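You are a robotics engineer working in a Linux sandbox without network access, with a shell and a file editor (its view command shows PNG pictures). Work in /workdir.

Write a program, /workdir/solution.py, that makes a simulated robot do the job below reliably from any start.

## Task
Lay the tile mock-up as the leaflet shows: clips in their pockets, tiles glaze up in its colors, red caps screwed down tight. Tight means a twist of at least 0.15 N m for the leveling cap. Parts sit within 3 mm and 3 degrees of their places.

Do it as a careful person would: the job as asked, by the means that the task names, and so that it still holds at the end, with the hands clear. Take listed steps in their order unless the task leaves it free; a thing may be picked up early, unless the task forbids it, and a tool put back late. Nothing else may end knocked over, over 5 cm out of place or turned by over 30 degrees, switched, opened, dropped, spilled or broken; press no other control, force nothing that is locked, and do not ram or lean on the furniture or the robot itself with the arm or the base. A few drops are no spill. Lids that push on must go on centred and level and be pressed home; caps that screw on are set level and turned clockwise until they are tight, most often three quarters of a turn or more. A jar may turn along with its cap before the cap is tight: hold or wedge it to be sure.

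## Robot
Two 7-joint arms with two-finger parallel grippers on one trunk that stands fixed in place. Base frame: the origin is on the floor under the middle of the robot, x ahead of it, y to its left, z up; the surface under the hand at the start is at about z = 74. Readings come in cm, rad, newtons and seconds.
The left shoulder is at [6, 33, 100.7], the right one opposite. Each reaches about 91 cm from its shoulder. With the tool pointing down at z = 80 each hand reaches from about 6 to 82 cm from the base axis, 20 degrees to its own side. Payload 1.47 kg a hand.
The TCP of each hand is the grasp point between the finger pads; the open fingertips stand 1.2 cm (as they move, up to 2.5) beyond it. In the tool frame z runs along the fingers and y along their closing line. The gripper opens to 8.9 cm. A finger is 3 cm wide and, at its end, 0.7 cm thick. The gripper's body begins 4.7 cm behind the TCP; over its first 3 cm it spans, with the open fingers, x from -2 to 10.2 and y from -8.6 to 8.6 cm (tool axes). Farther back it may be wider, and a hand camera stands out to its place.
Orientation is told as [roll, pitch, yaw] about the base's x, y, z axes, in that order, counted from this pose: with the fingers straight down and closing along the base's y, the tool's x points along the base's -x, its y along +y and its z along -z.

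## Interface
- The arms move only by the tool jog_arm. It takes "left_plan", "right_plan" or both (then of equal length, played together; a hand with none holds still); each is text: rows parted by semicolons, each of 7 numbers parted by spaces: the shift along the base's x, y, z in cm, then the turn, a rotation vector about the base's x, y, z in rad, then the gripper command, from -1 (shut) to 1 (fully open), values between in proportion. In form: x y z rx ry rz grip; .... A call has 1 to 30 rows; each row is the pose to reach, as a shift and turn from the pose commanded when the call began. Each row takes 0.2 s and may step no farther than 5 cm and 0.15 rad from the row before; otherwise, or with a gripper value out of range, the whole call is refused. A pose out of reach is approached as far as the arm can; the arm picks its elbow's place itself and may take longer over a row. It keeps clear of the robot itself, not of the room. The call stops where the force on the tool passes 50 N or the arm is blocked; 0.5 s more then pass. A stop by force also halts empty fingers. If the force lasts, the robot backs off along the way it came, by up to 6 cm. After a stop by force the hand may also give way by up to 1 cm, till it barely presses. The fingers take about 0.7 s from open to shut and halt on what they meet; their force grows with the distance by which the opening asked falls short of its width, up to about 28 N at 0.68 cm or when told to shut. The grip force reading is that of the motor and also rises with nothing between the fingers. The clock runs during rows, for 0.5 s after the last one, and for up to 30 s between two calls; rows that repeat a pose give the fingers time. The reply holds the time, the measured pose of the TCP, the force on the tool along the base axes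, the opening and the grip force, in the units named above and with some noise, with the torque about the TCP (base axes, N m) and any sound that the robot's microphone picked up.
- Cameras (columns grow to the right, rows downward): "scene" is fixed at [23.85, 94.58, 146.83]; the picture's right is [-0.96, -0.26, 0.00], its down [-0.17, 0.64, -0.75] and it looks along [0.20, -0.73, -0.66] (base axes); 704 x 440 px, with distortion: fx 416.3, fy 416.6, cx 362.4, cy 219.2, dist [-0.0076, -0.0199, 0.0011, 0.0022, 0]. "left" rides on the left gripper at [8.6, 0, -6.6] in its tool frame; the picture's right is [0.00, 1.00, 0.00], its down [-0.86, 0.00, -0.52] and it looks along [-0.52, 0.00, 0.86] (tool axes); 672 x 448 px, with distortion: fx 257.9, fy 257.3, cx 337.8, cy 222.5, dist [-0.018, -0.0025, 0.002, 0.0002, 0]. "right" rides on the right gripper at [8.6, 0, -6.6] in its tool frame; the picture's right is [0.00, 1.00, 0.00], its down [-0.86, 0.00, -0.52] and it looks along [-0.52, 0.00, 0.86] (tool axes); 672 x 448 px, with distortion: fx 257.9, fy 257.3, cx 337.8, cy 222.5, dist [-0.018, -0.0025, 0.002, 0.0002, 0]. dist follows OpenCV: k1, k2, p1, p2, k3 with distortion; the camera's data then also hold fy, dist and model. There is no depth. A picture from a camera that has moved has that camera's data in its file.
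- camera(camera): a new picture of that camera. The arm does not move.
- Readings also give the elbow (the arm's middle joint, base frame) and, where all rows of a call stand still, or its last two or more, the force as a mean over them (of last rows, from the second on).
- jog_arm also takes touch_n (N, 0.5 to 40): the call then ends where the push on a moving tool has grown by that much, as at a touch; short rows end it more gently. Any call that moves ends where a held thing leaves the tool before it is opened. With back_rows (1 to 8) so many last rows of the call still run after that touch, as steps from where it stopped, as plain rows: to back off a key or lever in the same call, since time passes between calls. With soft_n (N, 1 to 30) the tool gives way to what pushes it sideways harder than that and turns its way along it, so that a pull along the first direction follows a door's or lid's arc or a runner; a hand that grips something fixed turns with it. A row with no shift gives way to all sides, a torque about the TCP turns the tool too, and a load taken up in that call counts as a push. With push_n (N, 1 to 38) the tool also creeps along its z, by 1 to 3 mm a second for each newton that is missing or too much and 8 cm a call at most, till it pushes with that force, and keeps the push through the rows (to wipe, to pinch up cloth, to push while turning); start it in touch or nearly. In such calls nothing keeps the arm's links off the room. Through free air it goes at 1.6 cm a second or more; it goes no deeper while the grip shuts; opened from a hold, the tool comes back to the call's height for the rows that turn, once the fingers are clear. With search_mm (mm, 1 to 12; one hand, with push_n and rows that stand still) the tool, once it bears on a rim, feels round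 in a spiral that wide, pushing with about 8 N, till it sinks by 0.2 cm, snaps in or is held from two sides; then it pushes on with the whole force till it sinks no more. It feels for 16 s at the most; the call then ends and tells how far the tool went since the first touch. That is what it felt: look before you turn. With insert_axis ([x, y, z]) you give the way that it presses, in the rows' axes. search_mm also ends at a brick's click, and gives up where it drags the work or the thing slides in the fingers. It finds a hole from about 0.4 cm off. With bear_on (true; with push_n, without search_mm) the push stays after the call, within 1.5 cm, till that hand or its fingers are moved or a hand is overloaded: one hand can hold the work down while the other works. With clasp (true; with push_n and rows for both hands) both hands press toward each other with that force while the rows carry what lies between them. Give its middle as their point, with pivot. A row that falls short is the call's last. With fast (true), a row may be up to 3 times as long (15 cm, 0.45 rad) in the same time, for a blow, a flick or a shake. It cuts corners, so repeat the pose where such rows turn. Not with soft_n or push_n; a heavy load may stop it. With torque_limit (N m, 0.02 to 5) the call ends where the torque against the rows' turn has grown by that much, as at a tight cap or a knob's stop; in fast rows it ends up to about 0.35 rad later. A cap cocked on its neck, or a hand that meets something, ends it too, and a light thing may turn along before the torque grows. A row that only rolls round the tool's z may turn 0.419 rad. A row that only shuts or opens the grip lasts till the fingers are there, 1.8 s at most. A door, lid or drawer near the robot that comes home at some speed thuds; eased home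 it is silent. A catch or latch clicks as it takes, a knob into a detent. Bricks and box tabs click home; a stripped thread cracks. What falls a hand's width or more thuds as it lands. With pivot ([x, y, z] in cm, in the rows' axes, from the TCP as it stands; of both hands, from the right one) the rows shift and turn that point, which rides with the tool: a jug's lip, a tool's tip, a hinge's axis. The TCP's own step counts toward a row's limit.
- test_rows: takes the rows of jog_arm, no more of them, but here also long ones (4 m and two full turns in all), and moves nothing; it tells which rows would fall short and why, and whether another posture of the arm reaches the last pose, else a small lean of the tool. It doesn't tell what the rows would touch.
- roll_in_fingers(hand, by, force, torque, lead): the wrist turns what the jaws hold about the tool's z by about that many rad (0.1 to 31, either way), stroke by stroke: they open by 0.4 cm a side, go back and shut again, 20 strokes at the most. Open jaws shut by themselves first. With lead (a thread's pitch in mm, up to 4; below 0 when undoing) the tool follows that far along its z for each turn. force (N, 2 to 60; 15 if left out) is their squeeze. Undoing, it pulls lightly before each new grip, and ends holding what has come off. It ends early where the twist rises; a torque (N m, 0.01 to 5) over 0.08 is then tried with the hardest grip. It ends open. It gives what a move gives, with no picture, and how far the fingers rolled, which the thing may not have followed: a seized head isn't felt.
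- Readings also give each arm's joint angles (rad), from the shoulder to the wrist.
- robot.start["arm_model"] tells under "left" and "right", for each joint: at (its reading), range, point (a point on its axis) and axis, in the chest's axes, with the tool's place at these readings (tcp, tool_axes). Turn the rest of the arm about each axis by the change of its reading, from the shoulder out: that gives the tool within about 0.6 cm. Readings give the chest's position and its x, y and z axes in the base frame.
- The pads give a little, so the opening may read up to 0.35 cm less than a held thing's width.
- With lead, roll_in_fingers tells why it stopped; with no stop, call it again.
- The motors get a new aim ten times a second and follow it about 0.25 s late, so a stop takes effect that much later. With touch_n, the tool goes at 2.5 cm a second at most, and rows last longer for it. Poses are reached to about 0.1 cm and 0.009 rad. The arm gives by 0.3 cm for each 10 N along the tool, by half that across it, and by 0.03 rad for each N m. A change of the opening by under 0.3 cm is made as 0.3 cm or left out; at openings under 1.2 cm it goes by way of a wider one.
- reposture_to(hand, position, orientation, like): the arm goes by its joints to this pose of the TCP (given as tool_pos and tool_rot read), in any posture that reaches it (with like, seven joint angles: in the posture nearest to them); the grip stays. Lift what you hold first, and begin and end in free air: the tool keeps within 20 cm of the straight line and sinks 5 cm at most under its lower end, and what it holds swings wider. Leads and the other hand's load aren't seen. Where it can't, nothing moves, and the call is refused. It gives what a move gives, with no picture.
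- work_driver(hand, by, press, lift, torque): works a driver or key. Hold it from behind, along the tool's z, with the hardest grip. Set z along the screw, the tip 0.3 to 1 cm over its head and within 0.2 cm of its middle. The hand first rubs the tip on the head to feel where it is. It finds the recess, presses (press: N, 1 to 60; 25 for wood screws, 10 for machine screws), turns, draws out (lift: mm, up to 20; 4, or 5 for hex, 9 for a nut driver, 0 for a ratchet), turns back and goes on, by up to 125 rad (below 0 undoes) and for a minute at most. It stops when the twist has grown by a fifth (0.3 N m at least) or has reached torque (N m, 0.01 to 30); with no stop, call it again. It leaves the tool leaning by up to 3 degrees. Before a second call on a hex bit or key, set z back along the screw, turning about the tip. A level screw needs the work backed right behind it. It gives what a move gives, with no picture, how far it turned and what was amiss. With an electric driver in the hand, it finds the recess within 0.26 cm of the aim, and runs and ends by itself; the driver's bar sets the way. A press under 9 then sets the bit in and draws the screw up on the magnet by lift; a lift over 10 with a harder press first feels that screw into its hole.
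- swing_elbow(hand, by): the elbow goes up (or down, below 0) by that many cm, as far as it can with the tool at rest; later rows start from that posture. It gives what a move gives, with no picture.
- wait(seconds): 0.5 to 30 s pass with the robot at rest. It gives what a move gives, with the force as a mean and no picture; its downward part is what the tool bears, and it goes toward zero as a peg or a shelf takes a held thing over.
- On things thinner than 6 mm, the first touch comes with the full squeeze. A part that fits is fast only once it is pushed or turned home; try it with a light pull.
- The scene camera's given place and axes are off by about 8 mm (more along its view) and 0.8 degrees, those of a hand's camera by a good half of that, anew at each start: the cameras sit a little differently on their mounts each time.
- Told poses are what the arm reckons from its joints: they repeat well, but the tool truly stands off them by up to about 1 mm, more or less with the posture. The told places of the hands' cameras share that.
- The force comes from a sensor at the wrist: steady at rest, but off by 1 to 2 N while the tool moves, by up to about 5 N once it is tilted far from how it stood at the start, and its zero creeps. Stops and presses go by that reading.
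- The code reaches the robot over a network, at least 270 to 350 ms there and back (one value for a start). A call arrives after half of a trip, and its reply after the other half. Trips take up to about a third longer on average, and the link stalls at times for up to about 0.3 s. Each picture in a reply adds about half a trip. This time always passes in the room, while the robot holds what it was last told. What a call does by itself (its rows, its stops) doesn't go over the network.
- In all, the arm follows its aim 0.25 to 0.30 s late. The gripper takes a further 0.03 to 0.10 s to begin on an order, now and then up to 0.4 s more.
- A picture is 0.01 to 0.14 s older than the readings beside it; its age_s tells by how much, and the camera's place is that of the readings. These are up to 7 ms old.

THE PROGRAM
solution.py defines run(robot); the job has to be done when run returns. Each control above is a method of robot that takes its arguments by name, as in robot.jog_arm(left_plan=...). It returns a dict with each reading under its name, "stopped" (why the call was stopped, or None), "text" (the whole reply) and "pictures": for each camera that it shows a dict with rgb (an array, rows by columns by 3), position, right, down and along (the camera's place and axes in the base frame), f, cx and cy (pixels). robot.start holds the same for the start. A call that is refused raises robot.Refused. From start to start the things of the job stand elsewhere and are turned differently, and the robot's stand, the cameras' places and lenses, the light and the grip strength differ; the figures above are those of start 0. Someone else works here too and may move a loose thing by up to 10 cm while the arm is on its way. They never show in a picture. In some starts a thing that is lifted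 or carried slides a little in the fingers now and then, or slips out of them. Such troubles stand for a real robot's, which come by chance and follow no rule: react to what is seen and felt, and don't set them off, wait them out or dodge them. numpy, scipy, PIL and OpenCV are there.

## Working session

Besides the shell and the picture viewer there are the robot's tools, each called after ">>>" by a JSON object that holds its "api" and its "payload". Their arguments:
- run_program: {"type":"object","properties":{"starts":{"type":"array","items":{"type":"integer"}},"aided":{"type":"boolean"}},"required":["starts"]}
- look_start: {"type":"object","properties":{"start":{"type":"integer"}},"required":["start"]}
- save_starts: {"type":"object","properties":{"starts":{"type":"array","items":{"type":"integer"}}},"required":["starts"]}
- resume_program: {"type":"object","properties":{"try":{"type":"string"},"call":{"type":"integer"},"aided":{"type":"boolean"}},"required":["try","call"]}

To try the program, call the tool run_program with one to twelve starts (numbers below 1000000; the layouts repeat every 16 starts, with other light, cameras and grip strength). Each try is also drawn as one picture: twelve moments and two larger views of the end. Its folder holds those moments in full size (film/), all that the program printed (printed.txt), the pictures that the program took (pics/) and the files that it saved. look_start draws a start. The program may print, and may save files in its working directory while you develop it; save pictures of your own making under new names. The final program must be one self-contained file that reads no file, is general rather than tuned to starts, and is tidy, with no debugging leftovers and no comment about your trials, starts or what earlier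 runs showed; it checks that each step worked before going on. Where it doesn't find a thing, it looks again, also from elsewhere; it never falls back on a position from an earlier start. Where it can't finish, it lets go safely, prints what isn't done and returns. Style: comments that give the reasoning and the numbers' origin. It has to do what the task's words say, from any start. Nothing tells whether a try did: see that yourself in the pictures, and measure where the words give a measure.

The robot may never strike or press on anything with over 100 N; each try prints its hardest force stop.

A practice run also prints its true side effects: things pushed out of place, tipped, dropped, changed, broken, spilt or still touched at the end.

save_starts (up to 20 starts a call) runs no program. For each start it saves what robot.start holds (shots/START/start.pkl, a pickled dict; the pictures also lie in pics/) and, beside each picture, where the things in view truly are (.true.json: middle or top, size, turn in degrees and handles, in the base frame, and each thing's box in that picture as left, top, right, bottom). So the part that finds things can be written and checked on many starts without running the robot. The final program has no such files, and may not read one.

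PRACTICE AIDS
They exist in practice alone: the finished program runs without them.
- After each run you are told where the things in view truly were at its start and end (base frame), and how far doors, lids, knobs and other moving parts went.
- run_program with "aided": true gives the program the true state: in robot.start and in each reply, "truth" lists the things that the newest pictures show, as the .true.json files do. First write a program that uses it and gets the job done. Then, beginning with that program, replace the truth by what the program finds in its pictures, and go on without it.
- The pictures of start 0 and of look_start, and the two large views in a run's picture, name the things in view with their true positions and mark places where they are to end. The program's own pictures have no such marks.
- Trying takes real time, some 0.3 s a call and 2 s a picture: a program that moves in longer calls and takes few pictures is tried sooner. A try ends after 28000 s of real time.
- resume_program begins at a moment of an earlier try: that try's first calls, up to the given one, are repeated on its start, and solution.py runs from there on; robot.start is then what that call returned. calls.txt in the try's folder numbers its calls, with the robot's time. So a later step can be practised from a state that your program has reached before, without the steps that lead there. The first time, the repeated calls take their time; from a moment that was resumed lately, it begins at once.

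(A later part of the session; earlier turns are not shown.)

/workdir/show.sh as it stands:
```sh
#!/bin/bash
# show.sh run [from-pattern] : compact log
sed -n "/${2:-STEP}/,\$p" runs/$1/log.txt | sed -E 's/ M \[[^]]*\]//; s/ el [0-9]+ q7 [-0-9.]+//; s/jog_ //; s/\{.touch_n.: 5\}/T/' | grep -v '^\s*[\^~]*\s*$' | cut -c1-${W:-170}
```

```bash
cd /workdir; W=150 ./show.sh 018_start0 'STEP 4' | grep -v '^  #' | grep -v '^   board' | head -120
```

```text
STEP 4 yellow [-11.625   8.25    0.   ] call 122 cpu 23
TAKE right yellow w7.2 lean0.00 c0.00 (65.16 -34.22 73.98 y18.4 t0.0)
   seen ye(65.12 -34.31 73.98 y18.3 t0.0) s0.77;
   load yellow [-0.06  0.01  0.24] r[-0.2 -3.2 -0. ] mid [-0.17  0.02  0.24] sh0.89 n40 [0.17 0.18 0.02] TRUE [-0.11 -0.04 -0.02] tilt0
   load yellow [-0.16  0.04  0.23] r[-0.2 -3.5 -0.1] mid [-0.28  0.04  0.23] sh1.00 n47 [0.1  0.1  0.01] TRUE [-0.11 -0.02 -0.03] tilt0
   load yellow [ 0.09 -0.    0.04] r[-0.1 -2.1  0.1] mid [0.02 0.   0.04] sh1.00 n45 [0.18 0.18 0.02] TRUE [-0.05 -0.04  0.01] tilt0
   offset [-0.03  0.01  0.33]
INSPECT yellow [ 0.02 -0.01  0.  ] r[ 0.4 -0.2  0.3] sh0.97 flat [ 0.02 -0.02  0.  ] r[0.  0.  0.2] sh0.93 n69
STEP 5 orange [11.625  8.25   0.   ] call 138 cpu 24
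TAKE right orange w7.2 lean0.00 c0.00 (65.05 -24.43 73.98 y125.5 t0.0)
   seen or(64.92 -24.08 73.98 y125.9 t0.0) s0.82;
   load orange [-0.02  0.01  0.18] r[-0.2 -3.  -0. ] mid [-0.12  0.01  0.18] sh1.00 n45 [0.17 0.18 0.02] TRUE [ 0.03  0.01 -0.02] tilt0
   load orange [-0.04  0.02  0.23] r[-0.2 -3.4 -0.1] mid [-0.16  0.03  0.23] sh1.00 n46 [0.1  0.1  0.01] TRUE [ 0.02 -0.05 -0.04] tilt0
   load orange [0.   0.   0.15] r[-0.1 -2.6  0. ] mid [-0.09  0.01  0.15] sh1.00 n46 [0.09 0.09 0.01] TRUE [ 0.02 -0.03 -0.04] tilt0
   offset [ 0.09 -0.03  0.31]
INSPECT orange [-0.    0.06  0.08] r[-1.3 -0.   0.4] sh0.97 flat [-0.   -0.07  0.  ] r[0.  0.  0.3] sh0.86 n64
STEP 6 white [0.   8.25 0.  ] call 153 cpu 25
TAKE left white w5.0 lean0.00 c0.20 (54.22 29.48 73.98 y175.0 t0.0)
   seen wh(54.22 29.53 73.98 y174.8 t0.0) s0.94;
   load white [-0.01  0.01 -0.03] r[-0.   0.1 -0.3] mid [-0.01  0.01 -0.03] sh0.98 n95 [0.01 0.01 0.  ] TRUE [-0.02  0.04 -0.02] tilt0
   load white [-0.07  0.02 -0.02] r[-0.   0.2 -0.3] mid [-0.06  0.02 -0.02] sh0.98 n94 [0.01 0.01 0.  ] TRUE [-0.11  0.04 -0.08] tilt0
   load white [-0.1  -0.   -0.03] r[ 0.1  0.2 -0.2] mid [-0.1  -0.01 -0.03] sh0.99 n96 [0.01 0.01 0.  ] TRUE [-0.14 -0.02 -0.09] tilt0
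   offset [0.05 0.05 0.1 ]
INSPECT white [-0.03  0.02  0.01] r[ 0.4 -0.3 -0.1] sh0.99 flat [-0.03  0.02  0.  ] r[ 0.   0.  -0.1] sh0.99 n125
STEP 7 white [-7.75  2.75  0.  ] call 169 cpu 27
TAKE left white w5.0 lean0.00 c0.20 (40.35 57.23 73.98 y92.1 t0.0)
   seen wh(40.35 57.26 73.98 y92.0 t0.0) s0.94;
   load white [ 0.    0.04 -0.01] r[-0.1  0.1  0.1] mid [ 0.01  0.04 -0.01] sh1.00 n97 [0.01 0.01 0.  ] TRUE [-0.06  0.03 -0.02] tilt0
   load white [ 0.06 -0.02  0.04] r[0.1 0.1 0. ] mid [ 0.06 -0.02  0.04] sh0.93 n90 [0.01 0.01 0.  ] TRUE [ 0.06 -0.02  0.07] tilt0
   load white [-0.04  0.02  0.01] r[0.  0.1 0.1] mid [-0.04  0.02  0.01] sh0.96 n94 [0.01 0.01 0.  ] TRUE [-0.07  0.08  0.04] tilt0
   offset [ 0.03 -0.05  0.63]
INSPECT white [ 0.01 -0.04  0.02] r[ 0.3 -0.4 -0.3] sh0.99 flat [ 0.   -0.04  0.  ] r[ 0.   0.  -0.3] sh0.99 n125
STEP 8 teal [7.75 2.75 0.  ] call 186 cpu 29
TAKE left teal w5.0 lean0.00 c0.20 (33.15 28.94 73.98 y3.1 t0.0)
   seen te(33.17 28.93 73.98 y3.2 t0.0) s0.93;
   load teal [-0.02  0.    0.02] r[-0.1  0.1 -0. ] mid [-0.02  0.01  0.02] sh1.00 n98 [0.01 0.01 0.  ] TRUE [-0.07  0.   -0.02] tilt0
   load teal [-0.03  0.04 -0.01] r[-0.1  0.3 -0.2] mid [-0.01  0.04 -0.01] sh0.99 n97 [0.01 0.01 0.  ] TRUE [-0.04  0.01 -0.02] tilt0
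   load teal [-0.02  0.04  0.06] r[-0.1  0.2 -0. ] mid [-0.01  0.04  0.06] sh1.00 n98 [0.01 0.01 0.  ] TRUE [ 0.03  0.06 -0.03] tilt0
   offset [ 0.04 -0.09  0.66]
INSPECT teal [ 0.01 -0.01 -0.02] r[ 0.3 -0.1 -0.1] sh1.00 flat [ 0.01 -0.01  0.  ] r[ 0.  0. -0.] sh1.00 n126
STEP 9 orange [-11.625  -2.75    0.   ] call 201 cpu 31
TAKE left orange w7.2 lean0.00 c0.00 (28.80 -16.50 73.98 y36.4 t0.0)
   seen or(28.86 -16.60 73.98 y35.7 t0.0) s0.74;
   load orange [-0.   -0.01  0.15] r[-0.2 -3.   0.1] mid [-0.1  -0.    0.14] sh0.89 n40 [0.14 0.16 0.02] TRUE [-0.04 -0.04 -0.02] tilt0
   load orange [ 0.02 -0.01  0.16] r[-0.1 -3.   0.1] mid [-0.07 -0.01  0.16] sh0.98 n45 [0.07 0.08 0.01] TRUE [-0.09  0.01  0.05] tilt0
   load orange [-0.01 -0.01  0.16] r[-0.2 -2.9  0.1] mid [-0.11 -0.    0.15] sh1.00 n46 [0.07 0.08 0.01] TRUE [-0.07  0.01 -0.02] tilt0
   offset [ 0.   -0.05  0.34]
INSPECT orange [-0.02  0.02  0.04] r[ 1.  -0.4 -0.1] sh1.00 flat [-0.01 -0.02  0.  ] r[ 0.   0.  -0.1] sh0.82 n61
STEP 10 yellow [11.625 -2.75   0.   ] call 216 cpu 32
TAKE right yellow w7.2 lean0.00 c0.00 (51.39 -47.07 73.98 y0.5 t0.0)
   seen ye(51.16 -47.07 73.98 y0.4 t0.0) s0.83;
   load yellow [0.01 0.01 0.15] r[-0.  -2.9 -0.1] mid [-0.09  0.01  0.15] sh0.98 n44 [0.17 0.17 0.02] TRUE [ 0.02 -0.01 -0.02] tilt0
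   load yellow [-0.13  0.01  0.26] r[-0.2 -3.9  0. ] mid [-0.26  0.02  0.25] sh1.00 n46 [0.16 0.16 0.02] TRUE [ 0.    0.01 -0.03] tilt0
   load yellow [-0.09 -0.02  0.13] r[ 0.  -2.3  0.2] mid [-0.17 -0.02  0.12] sh1.00 n47 [0.08 0.08 0.01] TRUE [-0.04 -0.05  0.05] tilt0
   offset [0.11 0.03 0.34]
INSPECT yellow [0.04 0.05 0.04] r[ 1.2  0.2 -0. ] sh1.00 flat [0.04 0.01 0.  ] r[ 0.   0.  -0.1] sh0.92 n68
STEP 11 teal [ 0.   -2.75  0.  ] call 232 cpu 34
TAKE left teal w5.0 lean0.00 c0.20 (48.33 41.24 73.98 y177.4 t0.0)
   seen te(48.35 41.21 73.98 y177.3 t0.0) s0.93;
   load teal [-0.03 -0.02  0.  ] r[-0.2 -0.  -0. ] mid [-0.03 -0.01  0.  ] sh1.00 n97 [0.01 0.01 0.  ] TRUE [-0.04 -0.01 -0.02] tilt0
   load teal [-0.06  0.01  0.04] r[-0.2 -0.   0. ] mid [-0.06  0.02  0.04] sh1.00 n98 [0.01 0.01 0.  ] TRUE [-0.09 -0.02 -0.06] tilt0
   load teal [-0.08  0.03 -0.02] r[-0.3  0.1 -0. ] mid [-0.08  0.04 -0.02] sh0.99 n96 [0.01 0.01 0.  ] TRUE [-0.04 -0.01 -0.03] tilt0
SETBACK the board isn't where it was
   load teal [-0.05  0.02  0.04] r[-0.3  0.   0. ] mid [-0.04  0.04  0.04] sh1.00 n98 [0.01 0.01 0.  ] TRUE [-0.1   0.05 -0.05] tilt0
   load teal [-0.06 -0.01 -0.02] r[-0.1  0.1 -0. ] mid [-0.05 -0.   -0.02] sh0.98 n95 [0.01 0.01 0.  ] TRUE [-0.09  0.04 -0.02] tilt0
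SETBACK the board isn't where it was
PUT (26.71 6.37 73.98 y90.0 t0.0)
   load teal [-0.02  0.   -0.01] r[-0.2  0.2 -0. ] mid [-0.01  0.01 -0.01] sh0.99 n96 [0.01 0.01 0.  ] TRUE [ 0.01 -0.06  0.01] tilt0
TAKE right teal w5.0 lean0.00 c0.20 (26.70 6.34 73.98 y89.8 t0.0)
   seen te(26.63 6.38 73.98 y89.9 t0.0) s0.89;
   load teal [-0.03 -0.02 -0.03] r[0.1 0.1 0. ] mid [-0.03 -0.03 -0.03] sh1.00 n98 [0.01 0.01 0.  ] TRUE [ 0.02 -0.   -0.02] tilt0
   load teal [-0.06 -0.03 -0.05] r[0.  0.  0.1] mid [-0.06 -0.04 -0.05] sh0.84 n80 [0.01 0.01 0.  ] TRUE [-0.   -0.01 -0.04] tilt0
   load teal [-0.01 -0.01 -0.04] r[-0.   0.1 -0.1] mid [-0.01 -0.01 -0.04] sh0.98 n95 [0.01 0.01 0.  ] TRUE [ 0.02 -0.01  0.03] tilt0
   offset [ 0.02 -0.02  0.57]
INSPECT teal [ 0.03 -0.01  0.01] r[-0.  -0.   0.1] sh1.00 flat [ 0.03 -0.01  0.  ] r[0.  0.  0.1] sh1.00 n126
STEP 12 teal [-7.75 -8.25  0.  ] call 274 cpu 39
TAKE left teal w5.0 lean0.00 c0.20 (30.67 41.84 73.98 y0.5 t0.0)
   seen te(30.62 41.93 73.98 y1.5 t0.0) s0.91;
   load teal [0.02 0.   0.  ] r[-0.  -0.  -0.1] mid [0.02 0.   0.  ] sh1.00 n98 [0.01 0.01 0.  ] TRUE [-0.02  0.04 -0.02] tilt0
   load teal [-0.01  0.06  0.04] r[-0.1  0.2 -0.1] mid [-0.    0.06  0.04] sh1.00 n98 [0.01 0.01 0.  ] TRUE [-0.01 -0.01  0.04] tilt0
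   load teal [0.02 0.02 0.01] r[-0.   0.1 -0. ] mid [0.02 0.02 0.01] sh1.00 n98 [0.01 0.01 0.  ] TRUE [-0.02  0.01  0.01] tilt0
   offset [-0.08 -0.04  0.67]
INSPECT teal [-0.03 -0.    0.03] r[-0.  -0.1 -0. ] sh1.00 flat [-0.03 -0.    0.  ] r[ 0.  0. -0.] sh1.00 n126
STEP 13 white [ 7.75 -8.25  0.  ] call 290 cpu 42
TAKE left white w5.0 lean0.00 c0.20 (62.82 48.98 73.98 y79.9 t0.0)
   seen wh(62.92 49.00 73.98 y79.8 t0.0) s0.94;
   load white [ 0.02  0.01 -0.01] r[-0.  -0.   0.1] mid [ 0.02  0.01 -0.01] sh0.99 n97 [0.01 0.01 0.  ] TRUE [-0.01 -0.04 -0.02] tilt0
   load white [-0.    0.06  0.04] r[-0.1  0.   0.1] mid [-0.    0.07  0.04] sh0.92 n90 [0.01 0.01 0.  ] TRUE [ 0.    0.07 -0.02] tilt0
   load white [ 0.02  0.05 -0.09] r[-0.1  0.6  0.2] mid [ 0.05  0.05 -0.09] sh0.98 n94 [0.01 0.01 0.  ] TRUE [-0.04  0.03 -0.04] tilt0
   offset [-0.06 -0.07  0.71]
INSPECT white [-0.05  0.02  0.05] r[ 0.1 -0.3  0.1] sh0.97 flat [-0.06  0.01  0.  ] r[0.  0.  0.1] sh0.97 n122
STEP 14 cap [-3.9  5.5  1. ] call 307 cpu 43
TAKE right cap w2.9 lean0.00 c0.00 (24.78 20.37 73.98 y-0.0 t0.0)
   seen ca(24.78 20.25 73.98 y-0.0 t0.0) s0.86;
   load cap [-0.    0.   -0.03] r[ 0.2  0.3 -0. ] mid [ 0.02 -0.01 -0.03] sh0.96 n66 [0.04 0.03 0.01] TRUE [-0.76 13.5  -0.57] tilt0
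   load cap [-0.1   0.04 -0.08] r[0.1 0.5 0. ] mid [-0.07  0.04 -0.08] sh0.96 n65 [0.04 0.03 0.01] TRUE [-0.02  0.21  4.46] tilt0
   load cap [ 0.02 -0.03 -0.03] r[ 0.2 -0.1 -0. ] mid [ 0.02 -0.04 -0.03] sh0.93 n63 [0.04 0.03 0.01] TRUE [0.06 0.02 1.67] tilt0
   offset [0.03 0.03 0.83]
INSPECT cap [ 0.01  0.02 -0.05] r[ 0.1 -0.2 -0. ] sh0.96 flat [0.04 0.04 0.  ] r[0. 0. 0.] sh0.97 n92
STEP 15 cap [11.6  5.5  1. ] call 323 cpu 44
TAKE right cap w2.9 lean0.00 c0.00 (48.85 -16.47 73.98 y-0.0 t0.0)
   seen ca(48.85 -16.47 73.98 y-0.0 t0.0) s0.87;
   load cap [ 0.03  0.05 -0.05] r[-0.1  0.1  0. ] mid [ 0.03  0.06 -0.05] sh0.99 n66 [0.04 0.03 0.01] TRUE [  6.34 -10.01  -1.5 ] tilt0
   load cap [ 0.05 -0.02 -0.03] r[ 0.   0.2 -0. ] mid [ 0.06 -0.02 -0.03] sh0.97 n66 [0.04 0.03 0.01] TRUE [0.19 0.13 4.48] tilt0
   load cap [ 0.05 -0.03 -0.06] r[ 0.2  0.1 -0. ] mid [ 0.05 -0.05 -0.06] sh0.99 n67 [0.04 0.03 0.01] TRUE [0.04 0.02 1.69] tilt0
   offset [0.02 0.08 0.9 ]
INSPECT cap [-0.04  0.03  0.  ] r[ 0.3 -0.2  0. ] sh0.95 flat [-0.04  0.02  0.  ] r[0. 0. 0.] sh0.94 n88
STEP 16 cap [-11.6  -5.5   1. ] call 338 cpu 45
TAKE right cap w2.9 lean0.00 c0.00 (26.89 -6.68 73.98 y-0.0 t0.0)
   seen ca(26.90 -6.67 73.98 y-0.0 t0.0) s0.83;
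   load cap [ 0.01 -0.   -0.08] r[0.1 0.1 0. ] mid [ 0.01 -0.01 -0.08] sh0.98 n64 [0.04 0.03 0.01] TRUE [ 0.12  0.01 -0.07] tilt0
   load cap [ 0.05 -0.03 -0.05] r[ 0.1  0.2 -0. ] mid [ 0.07 -0.03 -0.05] sh0.97 n67 [0.04 0.03 0.01] TRUE [ 0.09  0.01 -0.07] tilt0
   load cap [ 0.09 -0.03 -0.11] r[ 0.2  0.1 -0. ] mid [ 0.1  -0.04 -0.11] sh0.97 n66 [0.04 0.03 0.01] TRUE [ 0.11  0.01 -0.04] tilt0
   offset [0.03 0.05 0.88]
INSPECT cap [0.01 0.08 0.07] r[ 0.2 -0.1  0. ] sh0.95 flat [-0.03  0.02  0.  ] r[0. 0. 0.] sh0.93 n88
STEP 17 cap [ 3.9 -5.5  1. ] call 353 cpu 45
TAKE left cap w2.9 lean0.12 c0.24 (29.63 -34.47 73.98 y-0.0 t0.0)
   seen ca(29.66 -34.46 73.98 y-0.0 t0.0) s0.82;
   load cap [ 0.01  0.   -0.05] r[-0.2 -0.  -0. ] mid [ 0.01  0.02 -0.05] sh0.95 n61 [0.04 0.03 0.01] TRUE [-21.86 -23.32  -3.25] tilt0
PUT (34.71 -15.63 73.98 y-0.0 t0.0)
```

```bash
cd /workdir && W=190 ./show.sh 018_start0 'STEP 11' | head -32 | grep -v camera; W=170 ./show.sh 018_start2 'STEP 4' | grep -v camera | head -60
```

```text
STEP 11 teal [ 0.   -2.75  0.  ] call 232 cpu 34
TAKE left teal w5.0 lean0.00 c0.20 (48.33 41.24 73.98 y177.4 t0.0)
  #233 468s r  [36.0, -41.89, 97.98] [0.0, -0.002, 2.212] F [-0.1, 0.0, 0.2] w 8.07  
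  #234 470s l  [48.29, 41.11, 81.88] [-0.007, -0.002, 3.1] F [0.1, 0.2, -0.2] w 6.55  
   seen te(48.35 41.21 73.98 y177.3 t0.0) s0.93;
  #236 475s l T [48.35, 41.17, 76.65] [-0.007, 0.002, 3.093] F [0.1, 0.3, -0.2] w 6.55  
  #237 477s l  [48.35, 41.17, 76.65] [-0.007, 0.002, 3.093] F [-0.1, 0.3, -0.2] w 4.99  
   load teal [-0.03 -0.02  0.  ] r[-0.2 -0.  -0. ] mid [-0.03 -0.01  0.  ] sh1.00 n97 [0.01 0.01 0.  ] TRUE [-0.04 -0.01 -0.02] tilt0
  #239 480s l  [48.22, 41.17, 82.62] [-0.007, 0.0, 3.093] F [0.1, 0.6, -1.8] w 4.99  
  #240 483s l  [42.35, 6.51, 82.61] [-0.014, 0.004, 1.585] F [0.1, 0.4, -1.5] w 4.99  
   load teal [-0.06  0.01  0.04] r[-0.2 -0.   0. ] mid [-0.06  0.02  0.04] sh1.00 n98 [0.01 0.01 0.  ] TRUE [-0.09 -0.02 -0.06] tilt0
   board (45.28 6.65 75.39 y-89.2 t0.0) [-0.04  0.11  0.01] r[0.  0.  0.1] sh0.73 n289 [0.007 0.005]
  #242 484s l  [42.79, 6.63, 82.6] [-0.014, 0.004, 1.587] F [0.1, 0.4, -1.6] w 4.99  
  #243 487s l T [42.76, 6.64, 79.28] [-0.014, 0.003, 1.585] F [0.2, 0.2, -1.4] w 4.99  
  #244 488s l T [42.56, 6.55, 78.64] [-0.014, 0.003, 1.585] F [0.1, 0.3, -1.5] w 4.99  
   load teal [-0.08  0.03 -0.02] r[-0.3  0.1 -0. ] mid [-0.08  0.04 -0.02] sh0.99 n96 [0.01 0.01 0.  ] TRUE [-0.04 -0.01 -0.03] tilt0
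   board (45.19 6.63 75.41 y-89.2 t0.0) [ 0.02 -0.09  0.03] r[ 0.  0. -0.] sh0.56 n211 [0.006 0.005]
SETBACK the board isn't where it was
  #246 490s l  [42.51, 6.61, 82.66] [-0.014, 0.001, 1.585] F [0.0, 0.5, -1.4] w 4.99  
  #247 492s l  [42.52, 6.6, 82.62] [-0.014, 0.003, 1.585] F [0.1, 0.1, -1.7] w 4.99  
   load teal [-0.05  0.02  0.04] r[-0.3  0.   0. ] mid [-0.04  0.04  0.04] sh1.00 n98 [0.01 0.01 0.  ] TRUE [-0.1   0.05 -0.05] tilt0
   board (45.27 6.64 75.43 y-89.2 t0.0) [ 0.01 -0.01  0.04] r[0. 0. 0.] sh0.75 n293 [0.007 0.005]
  #249 494s l  [42.71, 6.58, 82.65] [-0.014, 0.003, 1.585] F [-0.1, 0.3, -1.5] w 4.99  
  #250 496s l T [42.76, 6.62, 79.37] [-0.014, 0.003, 1.585] F [-0.2, 0.3, -1.6] w 4.99  
  #251 498s l T [42.51, 6.61, 78.65] [-0.014, 0.003, 1.585] F [0.0, 0.5, -1.5] w 4.99  
   load teal [-0.06 -0.01 -0.02] r[-0.1  0.1 -0. ] mid [-0.05 -0.   -0.02] sh0.98 n95 [0.01 0.01 0.  ] TRUE [-0.09  0.04 -0.02] tilt0
STEP 4 yellow [-11.625   8.25    0.   ] call 131 cpu 27
TAKE right yellow w7.2 lean0.40 c0.80 (58.43 -29.45 74.00 y89.7 t0.0)
  #132 275s r  [58.45, -29.48, 81.68] [-0.003, 0.398, 3.136] F [-0.4, 0.5, 0.4] w 8.8  
   seen ye(58.45 -29.47 74.00 y89.9 t0.0) s0.93;
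  #134 279s r T [58.48, -29.51, 76.4] [-0.002, 0.398, 3.138] F [-0.1, 0.4, 0.5] w 8.8  
  #135 281s r  [58.48, -29.53, 76.41] [-0.004, 0.398, 3.142] F [0.4, 0.7, 3.0] w 7.25  
   load yellow [0.01 0.   0.14] r[-0.4 -1.9  0.4] mid [-0.06  0.01  0.11] sh0.98 n49 [0.04 0.09 0.02] TRUE [ 0.13 -0.02  0.06] tilt0
  #137 283s r  [58.48, -29.42, 82.38] [-0.001, 0.398, -3.142] F [0.0, 0.7, -0.5] w 7.25  
  #138 287s r  [60.28, 19.91, 82.32] [-0.007, 0.396, 3.108] F [-0.1, 0.6, 0.1] w 7.25  
   load yellow [0.02 0.   0.19] r[ 0.2 -3.8  0.2] mid [-0.12 -0.01  0.12] sh0.83 n43 [0.04 0.09 0.03] TRUE [ 0.04 -0.08  0.03] tilt0
   board (51.64 8.60 75.41 y-91.8 t0.0) [-0.04 -0.03  0.01] r[ 0.   0.  -0.1] sh0.67 n97 [0.017 0.016]
  #140 288s r  [60.56, 19.84, 82.41] [-0.009, 0.396, 3.11] F [-0.4, 0.0, -0.4] w 7.25  
  #141 291s r T [60.52, 19.91, 79.06] [-0.009, 0.396, 3.11] F [-0.5, 0.3, -0.6] w 7.25  
  #142 292s r T [60.26, 19.95, 78.11] [-0.009, 0.396, 3.11] F [-0.4, 0.5, -0.3] w 7.25  
   load yellow [0.08 0.01 0.11] r[-0.1 -2.1  0. ] mid [0.   0.02 0.07] sh0.96 n48 [0.05 0.13 0.03] TRUE [ 0.15 -0.04  0.07] tilt0
   board (51.65 8.61 75.42 y-91.9 t0.0) [-0.01  0.02  0.01] r[ 0.   0.  -0.1] sh0.52 n29 [0.039 0.024]
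SETBACK the board isn't where it was
  #144 294s r  [60.24, 19.97, 82.44] [-0.003, 0.395, 3.114] F [-0.3, 0.6, -0.4] w 7.25  
  #145 296s r  [60.27, 19.93, 82.42] [-0.003, 0.393, 3.112] F [-0.2, 0.4, -0.3] w 7.25  
   load yellow [0.04 0.02 0.25] r[ 0.  -4.4  0.1] mid [-0.13  0.01  0.17] sh0.87 n45 [0.03 0.07 0.02] TRUE [0.06 0.04 0.04] tilt0
   board (51.66 8.60 75.41 y-91.8 t0.0) [-0.    0.02  0.01] r[ 0.  0. -0.] sh0.70 n106 [0.017 0.016]
  #147 297s r  [60.55, 19.92, 82.38] [-0.003, 0.393, 3.112] F [-0.5, 0.7, -0.5] w 7.25  
  #148 299s r T [60.59, 19.92, 79.11] [-0.004, 0.394, 3.112] F [-0.4, 0.4, -0.4] w 7.25  
  #149 301s r T [60.3, 19.94, 78.13] [-0.004, 0.393, 3.112] F [-0.3, 0.4, -0.4] w 7.25  
   load yellow [ 0.14  0.04 -0.02] r[-0.1 -0.2 -0. ] mid [ 0.13  0.04 -0.02] sh0.98 n48 [0.04 0.09 0.02] TRUE [ 0.12 -0.05  0.07] tilt0
   board (51.64 8.56 75.42 y-91.9 t0.0) [ 0.05 -0.02  0.02] r[ 0.  0. -0.] sh0.49 n28 [0.039 0.024]
SETBACK the board isn't where it was
PUT (69.27 12.40 74.00 y90.0 t0.0)
  #151 303s r  [60.29, 19.92, 82.4] [-0.004, 0.393, 3.112] F [-0.5, 0.1, -0.9] w 7.25  
  #152 305s r  [69.2, 12.44, 82.37] [0.0, 0.394, -3.141] F [-0.2, 0.3, -0.7] w 7.25  
   load yellow [ 0.03 -0.02  0.14] r[ 0.2 -3.1  0.4] mid [-0.08 -0.04  0.08] sh0.92 n47 [0.03 0.07 0.02] TRUE [ 0.14 -0.06  0.02] tilt0
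  #154 309s r T [69.27, 12.47, 76.42] [-0.001, 0.398, 3.14] F [0.5, -0.3, 2.4] w 7.25  
  #155 311s r  [69.25, 12.34, 76.23] [-0.001, 0.398, 3.14] F [-0.8, 0.4, 0.1] w 8.08  
  #156 313s r  [69.17, 12.35, 81.93] [-0.001, 0.398, 3.14] F [-0.2, 0.5, -0.1] w 8.08  
TAKE left yellow w7.2 lean0.00 c0.00 (69.24 12.47 74.00 y89.9 t0.0)
  #157 317s r  [35.91, -42.0, 98.02] [0.0, -0.007, 2.229] F [-0.1, -0.1, -0.1] w 8.08  
  #158 322s l  [69.23, 12.44, 81.33] [-0.005, 0.0, 3.138] F [0.1, 0.4, 0.3] w 8.88  
SETBACK the yellow isn't where it was
TAKE right yellow w7.2 lean0.40 c0.80 (72.43 -18.48 74.00 y155.7 t0.0)
  #160 327s l  [36.05, 41.96, 98.04] [-0.005, -0.002, -2.541] F [0.6, 0.2, 0.2] w 8.88  
  #161 332s r  [72.46, -18.43, 81.71] [0.002, 0.395, -1.99] F [0.8, -0.4, 0.5] w 8.88  
   seen ye(72.53 -18.47 74.00 y155.6 t0.0) s0.98;
  #163 335s r T [72.54, -18.43, 76.33] [-0.002, 0.4, -1.993] F [0.5, -0.3, 0.0] w 8.88  
  #164 337s r  [72.53, -18.41, 76.35] [0.0, 0.4, -1.993] F [0.4, -0.4, -0.1] w 7.25  
   load yellow [-0.04 -0.03  0.13] r[-0.1 -1.5  0.2] mid [-0.1  -0.03  0.11] sh0.98 n48 [0.05 0.1  0.02] TRUE [ 0.04 -0.03  0.02] tilt0
  #166 339s r  [72.49, -18.4, 82.3] [-0.002, 0.398, -1.993] F [0.5, -0.3, -0.8] w 7.25  
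  #167 342s r  [60.32, 19.99, 82.31] [0.005, 0.396, 3.119] F [-0.5, 0.2, -0.5] w 7.25  
   load yellow [-0.05  0.02  0.29] r[ 0.2 -4.6 -0.2] mid [-0.22  0.01  0.2 ] sh0.83 n44 [0.03 0.08 0.02] TRUE [ 0.01 -0.02  0.07] tilt0
   board (51.66 8.57 75.41 y-91.8 t0.0) [ 0.03 -0.    0.01] r[0. 0. 0.] sh0.65 n98 [0.017 0.016]
  #169 344s r  [60.53, 19.96, 82.29] [0.005, 0.396, 3.119] F [-0.5, 0.0, -0.3] w 7.25  
  #170 346s r T [60.59, 19.93, 79.03] [0.005, 0.396, 3.119] F [-0.2, 0.3, -0.4] w 7.25  
  #171 348s r T [60.34, 19.92, 78.13] [0.005, 0.396, 3.119] F [-0.5, 0.0, -0.4] w 7.25  
   load yellow [0.03 0.01 0.04] r[ 0.3 -1.  -0.2] mid [-0.01 -0.    0.02] sh1.00 n49 [0.04 0.08 0.02] TRUE [ 0.08 -0.09  0.12] tilt0
   board (51.65 8.60 75.42 y-91.9 t0.0) [-0.03 -0.01  0.02] r[ 0.   0.  -0.1] sh0.49 n27 [0.041 0.025]
SETBACK the board isn't where it was
  #173 350s r  [60.3, 19.87, 82.25] [0.005, 0.395, 3.119] F [0.0, 0.2, -1.2] w 7.25  
  #174 351s r  [60.3, 19.89, 82.31] [0.005, 0.396, 3.119] F [0.0, 0.5, -0.7] w 7.25  
   load yellow [0.01 0.   0.16] r[ 0.3 -3.1 -0.1] mid [-0.11 -0.01  0.1 ] sh0.88 n44 [0.04 0.09 0.02] TRUE [ 0.07 -0.02 -0.01] tilt0
   board (51.64 8.58 75.42 y-91.8 t0.0) [-0.01 -0.01  0.02] r[0. 0. 0.] sh0.66 n99 [0.017 0.016]
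  #176 353s r  [60.52, 19.96, 82.29] [0.005, 0.396, 3.119] F [-0.2, 0.3, -0.8] w 7.25  
```

```bash
cd /workdir && W=170 ./show.sh 018_start5 'STEP 7' | grep -v '^  #' | head -40; W=230 ./show.sh 018_start7 'STEP 17' | grep -v camera | head -50
```

```text
STEP 7 white [-7.75  2.75  0.  ] call 151 cpu 21
TAKE left white w5.0 lean0.00 c0.20 (42.60 57.97 73.98 y96.6 t0.0)
   seen wh(42.62 57.97 73.98 y96.5 t0.0) s0.91;
   load white [ 0.05  0.02 -0.04] r[ 0.  0. -0.] mid [ 0.05  0.02 -0.04] sh1.00 n95 [0.01 0.01 0.  ] TRUE [ 0.04  0.02 -0.02] tilt0
   load white [0.07 0.08 0.  ] r[-0.1  0.2 -0. ] mid [0.07 0.08 0.  ] sh1.00 n95 [0.01 0.01 0.  ] TRUE [0.05 0.04 0.04] tilt0
   board (52.85 10.00 75.39 y-90.3 t0.0) [ 0.11 -0.08  0.01] r[ 0.   0.  -0.2] sh0.59 n172 [0.01  0.007]
   load white [-0.01  0.03  0.01] r[-0.   0.1 -0.1] mid [-0.01  0.03  0.01] sh1.00 n96 [0.01 0.01 0.  ] TRUE [-0.    0.01 -0.04] tilt0
   board (52.86 10.00 75.39 y-90.3 t0.0) [-0.   -0.06  0.01] r[ 0.   0.  -0.3] sh0.59 n170 [0.01  0.007]
   load white [ 0.05  0.04 -0.07] r[-0.   0.1 -0.1] mid [ 0.05  0.04 -0.07] sh1.00 n95 [0.01 0.02 0.  ] TRUE [ 0.06 -0.03 -0.04] tilt0
   board (52.84 10.01 75.39 y-90.3 t0.0) [-0.02 -0.09  0.01] r[ 0.   0.  -0.2] sh0.63 n181 [0.01  0.007]
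   load white [ 0.05  0.02 -0.08] r[-0.   0.2 -0. ] mid [ 0.06  0.02 -0.08] sh1.00 n95 [0.01 0.02 0.  ] TRUE [ 0.07  0.03 -0.04] tilt0
   board (52.89 10.02 75.37 y-90.1 t0.0) [-0.01  0.06 -0.01] r[0.  0.  0.2] sh0.53 n126 [0.008 0.007]
SETBACK the board isn't where it was
   load white [ 0.01  0.02 -0.05] r[-0.   0.1  0.1] mid [ 0.02  0.02 -0.05] sh1.00 n94 [0.01 0.02 0.  ] TRUE [ 0.   -0.01 -0.06] tilt0
   board (52.86 10.01 75.40 y-90.3 t0.0) [-0.01  0.03  0.02] r[ 0.  0. -0.] sh0.60 n173 [0.01  0.007]
   load white [ 0.03  0.04 -0.08] r[-0.1  0.2  0.1] mid [ 0.04  0.05 -0.08] sh1.00 n95 [0.01 0.02 0.  ] TRUE [ 0.06 -0.04 -0.07] tilt0
   board (52.88 10.05 75.39 y-90.1 t0.0) [-0.04  0.01  0.01] r[0.  0.  0.2] sh0.54 n128 [0.008 0.007]
SETBACK the board isn't where it was
PUT (70.73 18.24 73.98 y90.0 t0.0)
   load white [0.07 0.06 0.  ] r[-0.1  0.1  0. ] mid [0.07 0.06 0.  ] sh1.00 n96 [0.01 0.01 0.  ] TRUE [ 0.07 -0.    0.01] tilt0
TAKE left white w5.0 lean0.00 c0.20 (70.82 18.19 73.98 y90.3 t0.0)
   seen wh(70.82 18.13 73.98 y90.1 t0.0) s0.94;
   load white [-0.06  0.02 -0.04] r[-0.2  0.2  0. ] mid [-0.05  0.03 -0.04] sh1.00 n96 [0.01 0.02 0.  ] TRUE [-0.07  0.02 -0.02] tilt0
   load white [-0.04  0.02 -0.03] r[-0.2  0.2  0.1] mid [-0.03  0.03 -0.03] sh0.99 n96 [0.01 0.02 0.  ] TRUE [-0.02 -0.02 -0.01] tilt0
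   board (52.86 10.00 75.41 y-90.3 t0.0) [ 0.01 -0.01  0.03] r[0. 0. 0.] sh0.59 n173 [0.01  0.007]
   load white [-0.07  0.01 -0.07] r[-0.2  0.1  0.2] mid [-0.06  0.03 -0.07] sh1.00 n95 [0.01 0.02 0.  ] TRUE [-0.05 -0.   -0.06] tilt0
   board (52.86 10.00 75.40 y-90.4 t0.0) [ 0.   -0.08  0.02] r[ 0.   0.  -0.4] sh0.61 n178 [0.011 0.007]
   load white [-0.01  0.01 -0.07] r[-0.2  0.2  0.1] mid [ 0.    0.02 -0.07] sh0.96 n93 [0.01 0.02 0.  ] TRUE [ 0.04  0.03 -0.07] tilt0
   board (52.92 10.03 75.37 y-90.1 t0.0) [-0.03  0.06 -0.01] r[0.  0.  0.3] sh0.52 n124 [0.008 0.006]
SETBACK the board isn't where it was
   load white [-0.03  0.   -0.03] r[-0.3  0.1  0.1] mid [-0.03  0.01 -0.03] sh0.99 n96 [0.01 0.02 0.  ] TRUE [-0.04 -0.06 -0.05] tilt0
   board (52.85 9.98 75.41 y-90.3 t0.0) [ 0.02 -0.    0.02] r[0.  0.  0.1] sh0.62 n181 [0.01  0.007]
   load white [-0.03  0.03 -0.07] r[-0.3  0.2  0.1] mid [-0.03  0.05 -0.07] sh0.97 n91 [0.01 0.02 0.  ] TRUE [-0.03  0.   -0.04] tilt0
   board (52.90 10.03 75.38 y-90.1 t0.0) [-0.05  0.04 -0.  ] r[0.  0.  0.2] sh0.54 n129 [0.009 0.006]
SETBACK the board isn't where it was
PUT (70.73 18.24 73.98 y90.0 t0.0)
   load white [ 0.02 -0.01 -0.11] r[-0.1  0.3  0.1] mid [ 0.03 -0.01 -0.11] sh0.99 n95 [0.01 0.02 0.  ] TRUE [-0.   -0.05 -0.06] tilt0
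TAKE left white w5.0 lean0.00 c0.20 (70.80 18.24 73.98 y90.1 t0.0)
   seen wh(70.77 18.28 73.98 y90.0 t0.0) s0.93;
   load white [-0.04  0.01 -0.04] r[0.  0.2 0. ] mid [-0.03  0.01 -0.04] sh1.00 n95 [0.01 0.02 0.  ] TRUE [-0.02 -0.04 -0.02] tilt0
```

```bash
cd /workdir && wc -l src/*.py && cat build.sh show.sh
```

```text
  166 src/a_head.py
  624 src/b_vision.py
  286 src/c_motion.py
  239 src/d_setup.py
   30 src/dev.py
  186 src/e_plan.py
  262 src/f_job.py
   22 src/x_e1.py
   46 src/x_e2.py
    9 src/x_e3.py
   21 src/x_exp.py
   46 src/x_job.py
    2 src/x_state.py
    8 src/x_survey.py
 1947 total
#!/bin/bash
cd /workdir; cat src/a_head.py src/b_vision.py src/c_motion.py src/d_setup.py src/e_plan.py "$@" > solution.py; python3 -m py_compile solution.py
#!/bin/bash
# show.sh run [from-pattern] : compact log
sed -n "/${2:-STEP}/,\$p" runs/$1/log.txt | sed -E 's/ M \[[^]]*\]//; s/ el [0-9]+ q7 [-0-9.]+//; s/jog_ //; s/\{.touch_n.: 5\}/T/' | grep -v '^\s*[\^~]*\s*$' | cut -c1-${W:-170}
```

```bash
cd /workdir && cat src/a_head.py
```

```text
"""Lay the tile mock-up as its leaflet shows: clips, four rows of tiles, caps.

Lengths are in cm, angles in rad, forces in N, and places in the base frame unless said
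otherwise. The file runs from the things' shapes over seeing and moving to the job itself.
"""
import math
from collections import namedtuple
from itertools import islice, product

import cv2
import numpy as np
from scipy.spatial.transform import Rotation

# --------------------------------------------------------------------------------------
# Geometry
# --------------------------------------------------------------------------------------

UP = np.array([0.0, 0.0, 1.0])


def turn(vector):
    """Rotation matrix of a rotation vector."""
    return cv2.Rodrigues(np.asarray(vector, float))[0]


def turn_vector(matrix):
    return Rotation.from_matrix(matrix).as_rotvec()


def wrap(angle, period=2 * math.pi):
    return (angle + period / 2) % period - period / 2


def ramp(value, zero, one):
    """Rises from 0 at value == zero to 1 at value == one."""
    return np.clip((value - zero) / (one - zero), 0, 1)


def norm(vector):
    return np.linalg.norm(vector, axis=-1)


class Pose:
    """A frame: its axes (the columns of R) and its origin t."""

    def __init__(self, t=(0, 0, 0), R=np.eye(3)):
        self.t, self.R = np.array(t, float), R

    @staticmethod
    def level(x, y, z, yaw=0.0):
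        return Pose((x, y, z), turn(yaw * UP))

    def __call__(self, points):
        return np.asarray(points) @ self.R.T + self.t

    def local(self, points):
        return (np.asarray(points) - self.t) @ self.R

    def __mul__(self, other):
        return Pose(self(other.t), self.R @ other.R)

    def inverse(self):
        return Pose(-self.t @ self.R, self.R.T)

    def shifted(self, shift):
        return Pose(self.t + shift, self.R)

    def nudged(self, step):
        """Shifted by step[:3] and turned by step[3:], both in the frame's own axes."""
        return self * Pose(step[:3], turn(step[3:]))

    @property
    def yaw(self):
        """Read off the y axis, which stays level when a part or the tool leans."""
        return math.atan2(-self.R[0, 1], self.R[1, 1])

    @property
    def tilt(self):
        return math.acos(min(1.0, self.R[2, 2]))


def box(half_x, half_y, bottom, top):
    return np.array(list(product((-half_x, half_x), (-half_y, half_y), (bottom, top))))


def circle(radius, z, count=24):
    angle = np.arange(count) * 2 * math.pi / count
    return np.c_[radius * np.cos(angle), radius * np.sin(angle), np.full(count, z)]


# --------------------------------------------------------------------------------------
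# The things of the job. Their sizes were measured with the hand cameras and by touch.
# --------------------------------------------------------------------------------------

TABLE_GUESS = 74.0                  # as the task tells it; the fingers then feel it out

# The board's frame lies on the floor of its cells, in the middle of the tile field, with
# x to the right and y away from the label.
BOARD_FLOOR = 1.4                   # floor over the table
BOARD_X, BOARD_FRONT, BOARD_BACK = 17.0, -13.7, 12.5
LABEL_X, LABEL_FRONT, LABEL_BACK = 7.5, -13.4, -11.8
RIB_HEIGHT, RIB_HALF = 0.4, 0.167   # ridges in the 0.5 cm joints, triangular in section
POCKET_HALF, POCKET_DEPTH = (1.55, 1.75), 0.4
POCKETS = ((-3.9, 5.5), (11.6, 5.5), (-11.6, -5.5), (3.9, -5.5))
RIBS = ([((-15.3, y), (15.3, y)) for y in (-5.5, 0.0, 5.5)]
        + [((x, y - 2.6), (x, y + 2.6)) for y in (8.25, -2.75) for x in (-7.75, 7.75)]
        + [((0.0, y - 2.6), (0.0, y + 2.6)) for y in (2.75, -8.25)])

# The leaflet's steps 3 to 6: one row each, from the back of the board to its label. The
# half tiles of a row come first, while the fingers still have room at their ends.
ROWS = ((("yellow", -11.625, 8.25), ("orange", 11.625, 8.25), ("white", 0.0, 8.25)),
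        (("white", -7.75, 2.75), ("teal", 7.75, 2.75)),
        (("orange", -11.625, -2.75), ("yellow", 11.625, -2.75), ("teal", 0.0, -2.75)),
        (("teal", -7.75, -8.25), ("white", 7.75, -8.25)))

# A part's frame lies in the middle of its underside, with x along a tile or a clip's stem.
TILE_HEIGHT, TILE_HALF_WIDTH = 1.0, 2.5
TILE_HALF_LENGTH = {"white": 7.5, "teal": 7.5, "orange": 3.625, "yellow": 3.625}
GLAZE_INSET, GLAZE_DEPTH = 0.03, 0.13       # the colour ends on the tile's rounded edge
PLATE_HALF, PLATE_HEIGHT = (1.5, 1.7), 0.38
STEM_HALF, CLIP_HEIGHT = (0.65, 0.18), 3.9
CAP_FLANGE, CAP_BODY, CAP_BORE = 2.07, 1.45, 0.72       # radii
CAP_RIM, CAP_CONE, CAP_HEIGHT = 0.35, 0.75, 2.7         # heights
STOCK = {"clip": 4, "white": 3, "teal": 3, "orange": 2, "yellow": 2, "cap": 4}

# Each shape is a list of convex pieces, given by their corners.
SHAPES = {kind: [box(half, TILE_HALF_WIDTH, 0, TILE_HEIGHT)]
          for kind, half in TILE_HALF_LENGTH.items()}
SHAPES["clip"] = [box(*PLATE_HALF, 0, PLATE_HEIGHT), box(*STEM_HALF, 0, CLIP_HEIGHT)]
SHAPES["cap"] = [np.r_[circle(CAP_FLANGE, 0), circle(CAP_FLANGE, CAP_RIM),
                       circle(CAP_BODY, CAP_CONE)],
                 np.r_[circle(CAP_BODY, 0), circle(CAP_BODY, CAP_HEIGHT)]]

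# The leaflet is an A3 sheet on a stand. Its frame lies on the table under the middle of
# its lower edge, with x pointing to the back.
SHEET_WIDTH, SHEET_HEIGHT, SHEET_LEAN = 42.0, 29.7, math.radians(30)
SHEET = Pose((0, 0, 0.4), turn((0, SHEET_LEAN, 0)))


class Part:
    def __init__(self, kind, pose, score=1.0, distance=0.0):
        self.kind, self.pose = kind, pose
        self.score, self.distance = score, distance     # how well, from how far it was seen

    def pieces(self):
        return [self.pose(piece) for piece in SHAPES[self.kind]]


def finger_length(opening):
    """How far the fingertips stand beyond the TCP.

    The fingers swing on 5.5 cm links, which gives the 1.2 cm (open) to 2.5 cm of the data.
    """
    return 2.5 - 5.5 + math.sqrt(5.5 ** 2 - (opening / 2 - 0.9) ** 2)


def finger_pieces(opening):
    """Both fingers and their links in the tool's frame, as the hand's camera sees them."""
    tip, half = finger_length(opening), opening / 2
    pad = [(half, tip), (half + 0.8, tip), (half, tip - 4.2), (half + 1.5, tip - 4.2)]
    link = [(half, tip - 4.0), (half + 1.6, tip - 3.6), (half + 3.3, tip - 5.5),
            (half + 3.3, -6.0), (half - 1.0, -6.0)]
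    return [np.array([(x, side * y, z) for y, z in outline for x in (-1.55, 1.55)])
            for outline in (pad, link) for side in (-1, 1)]
```

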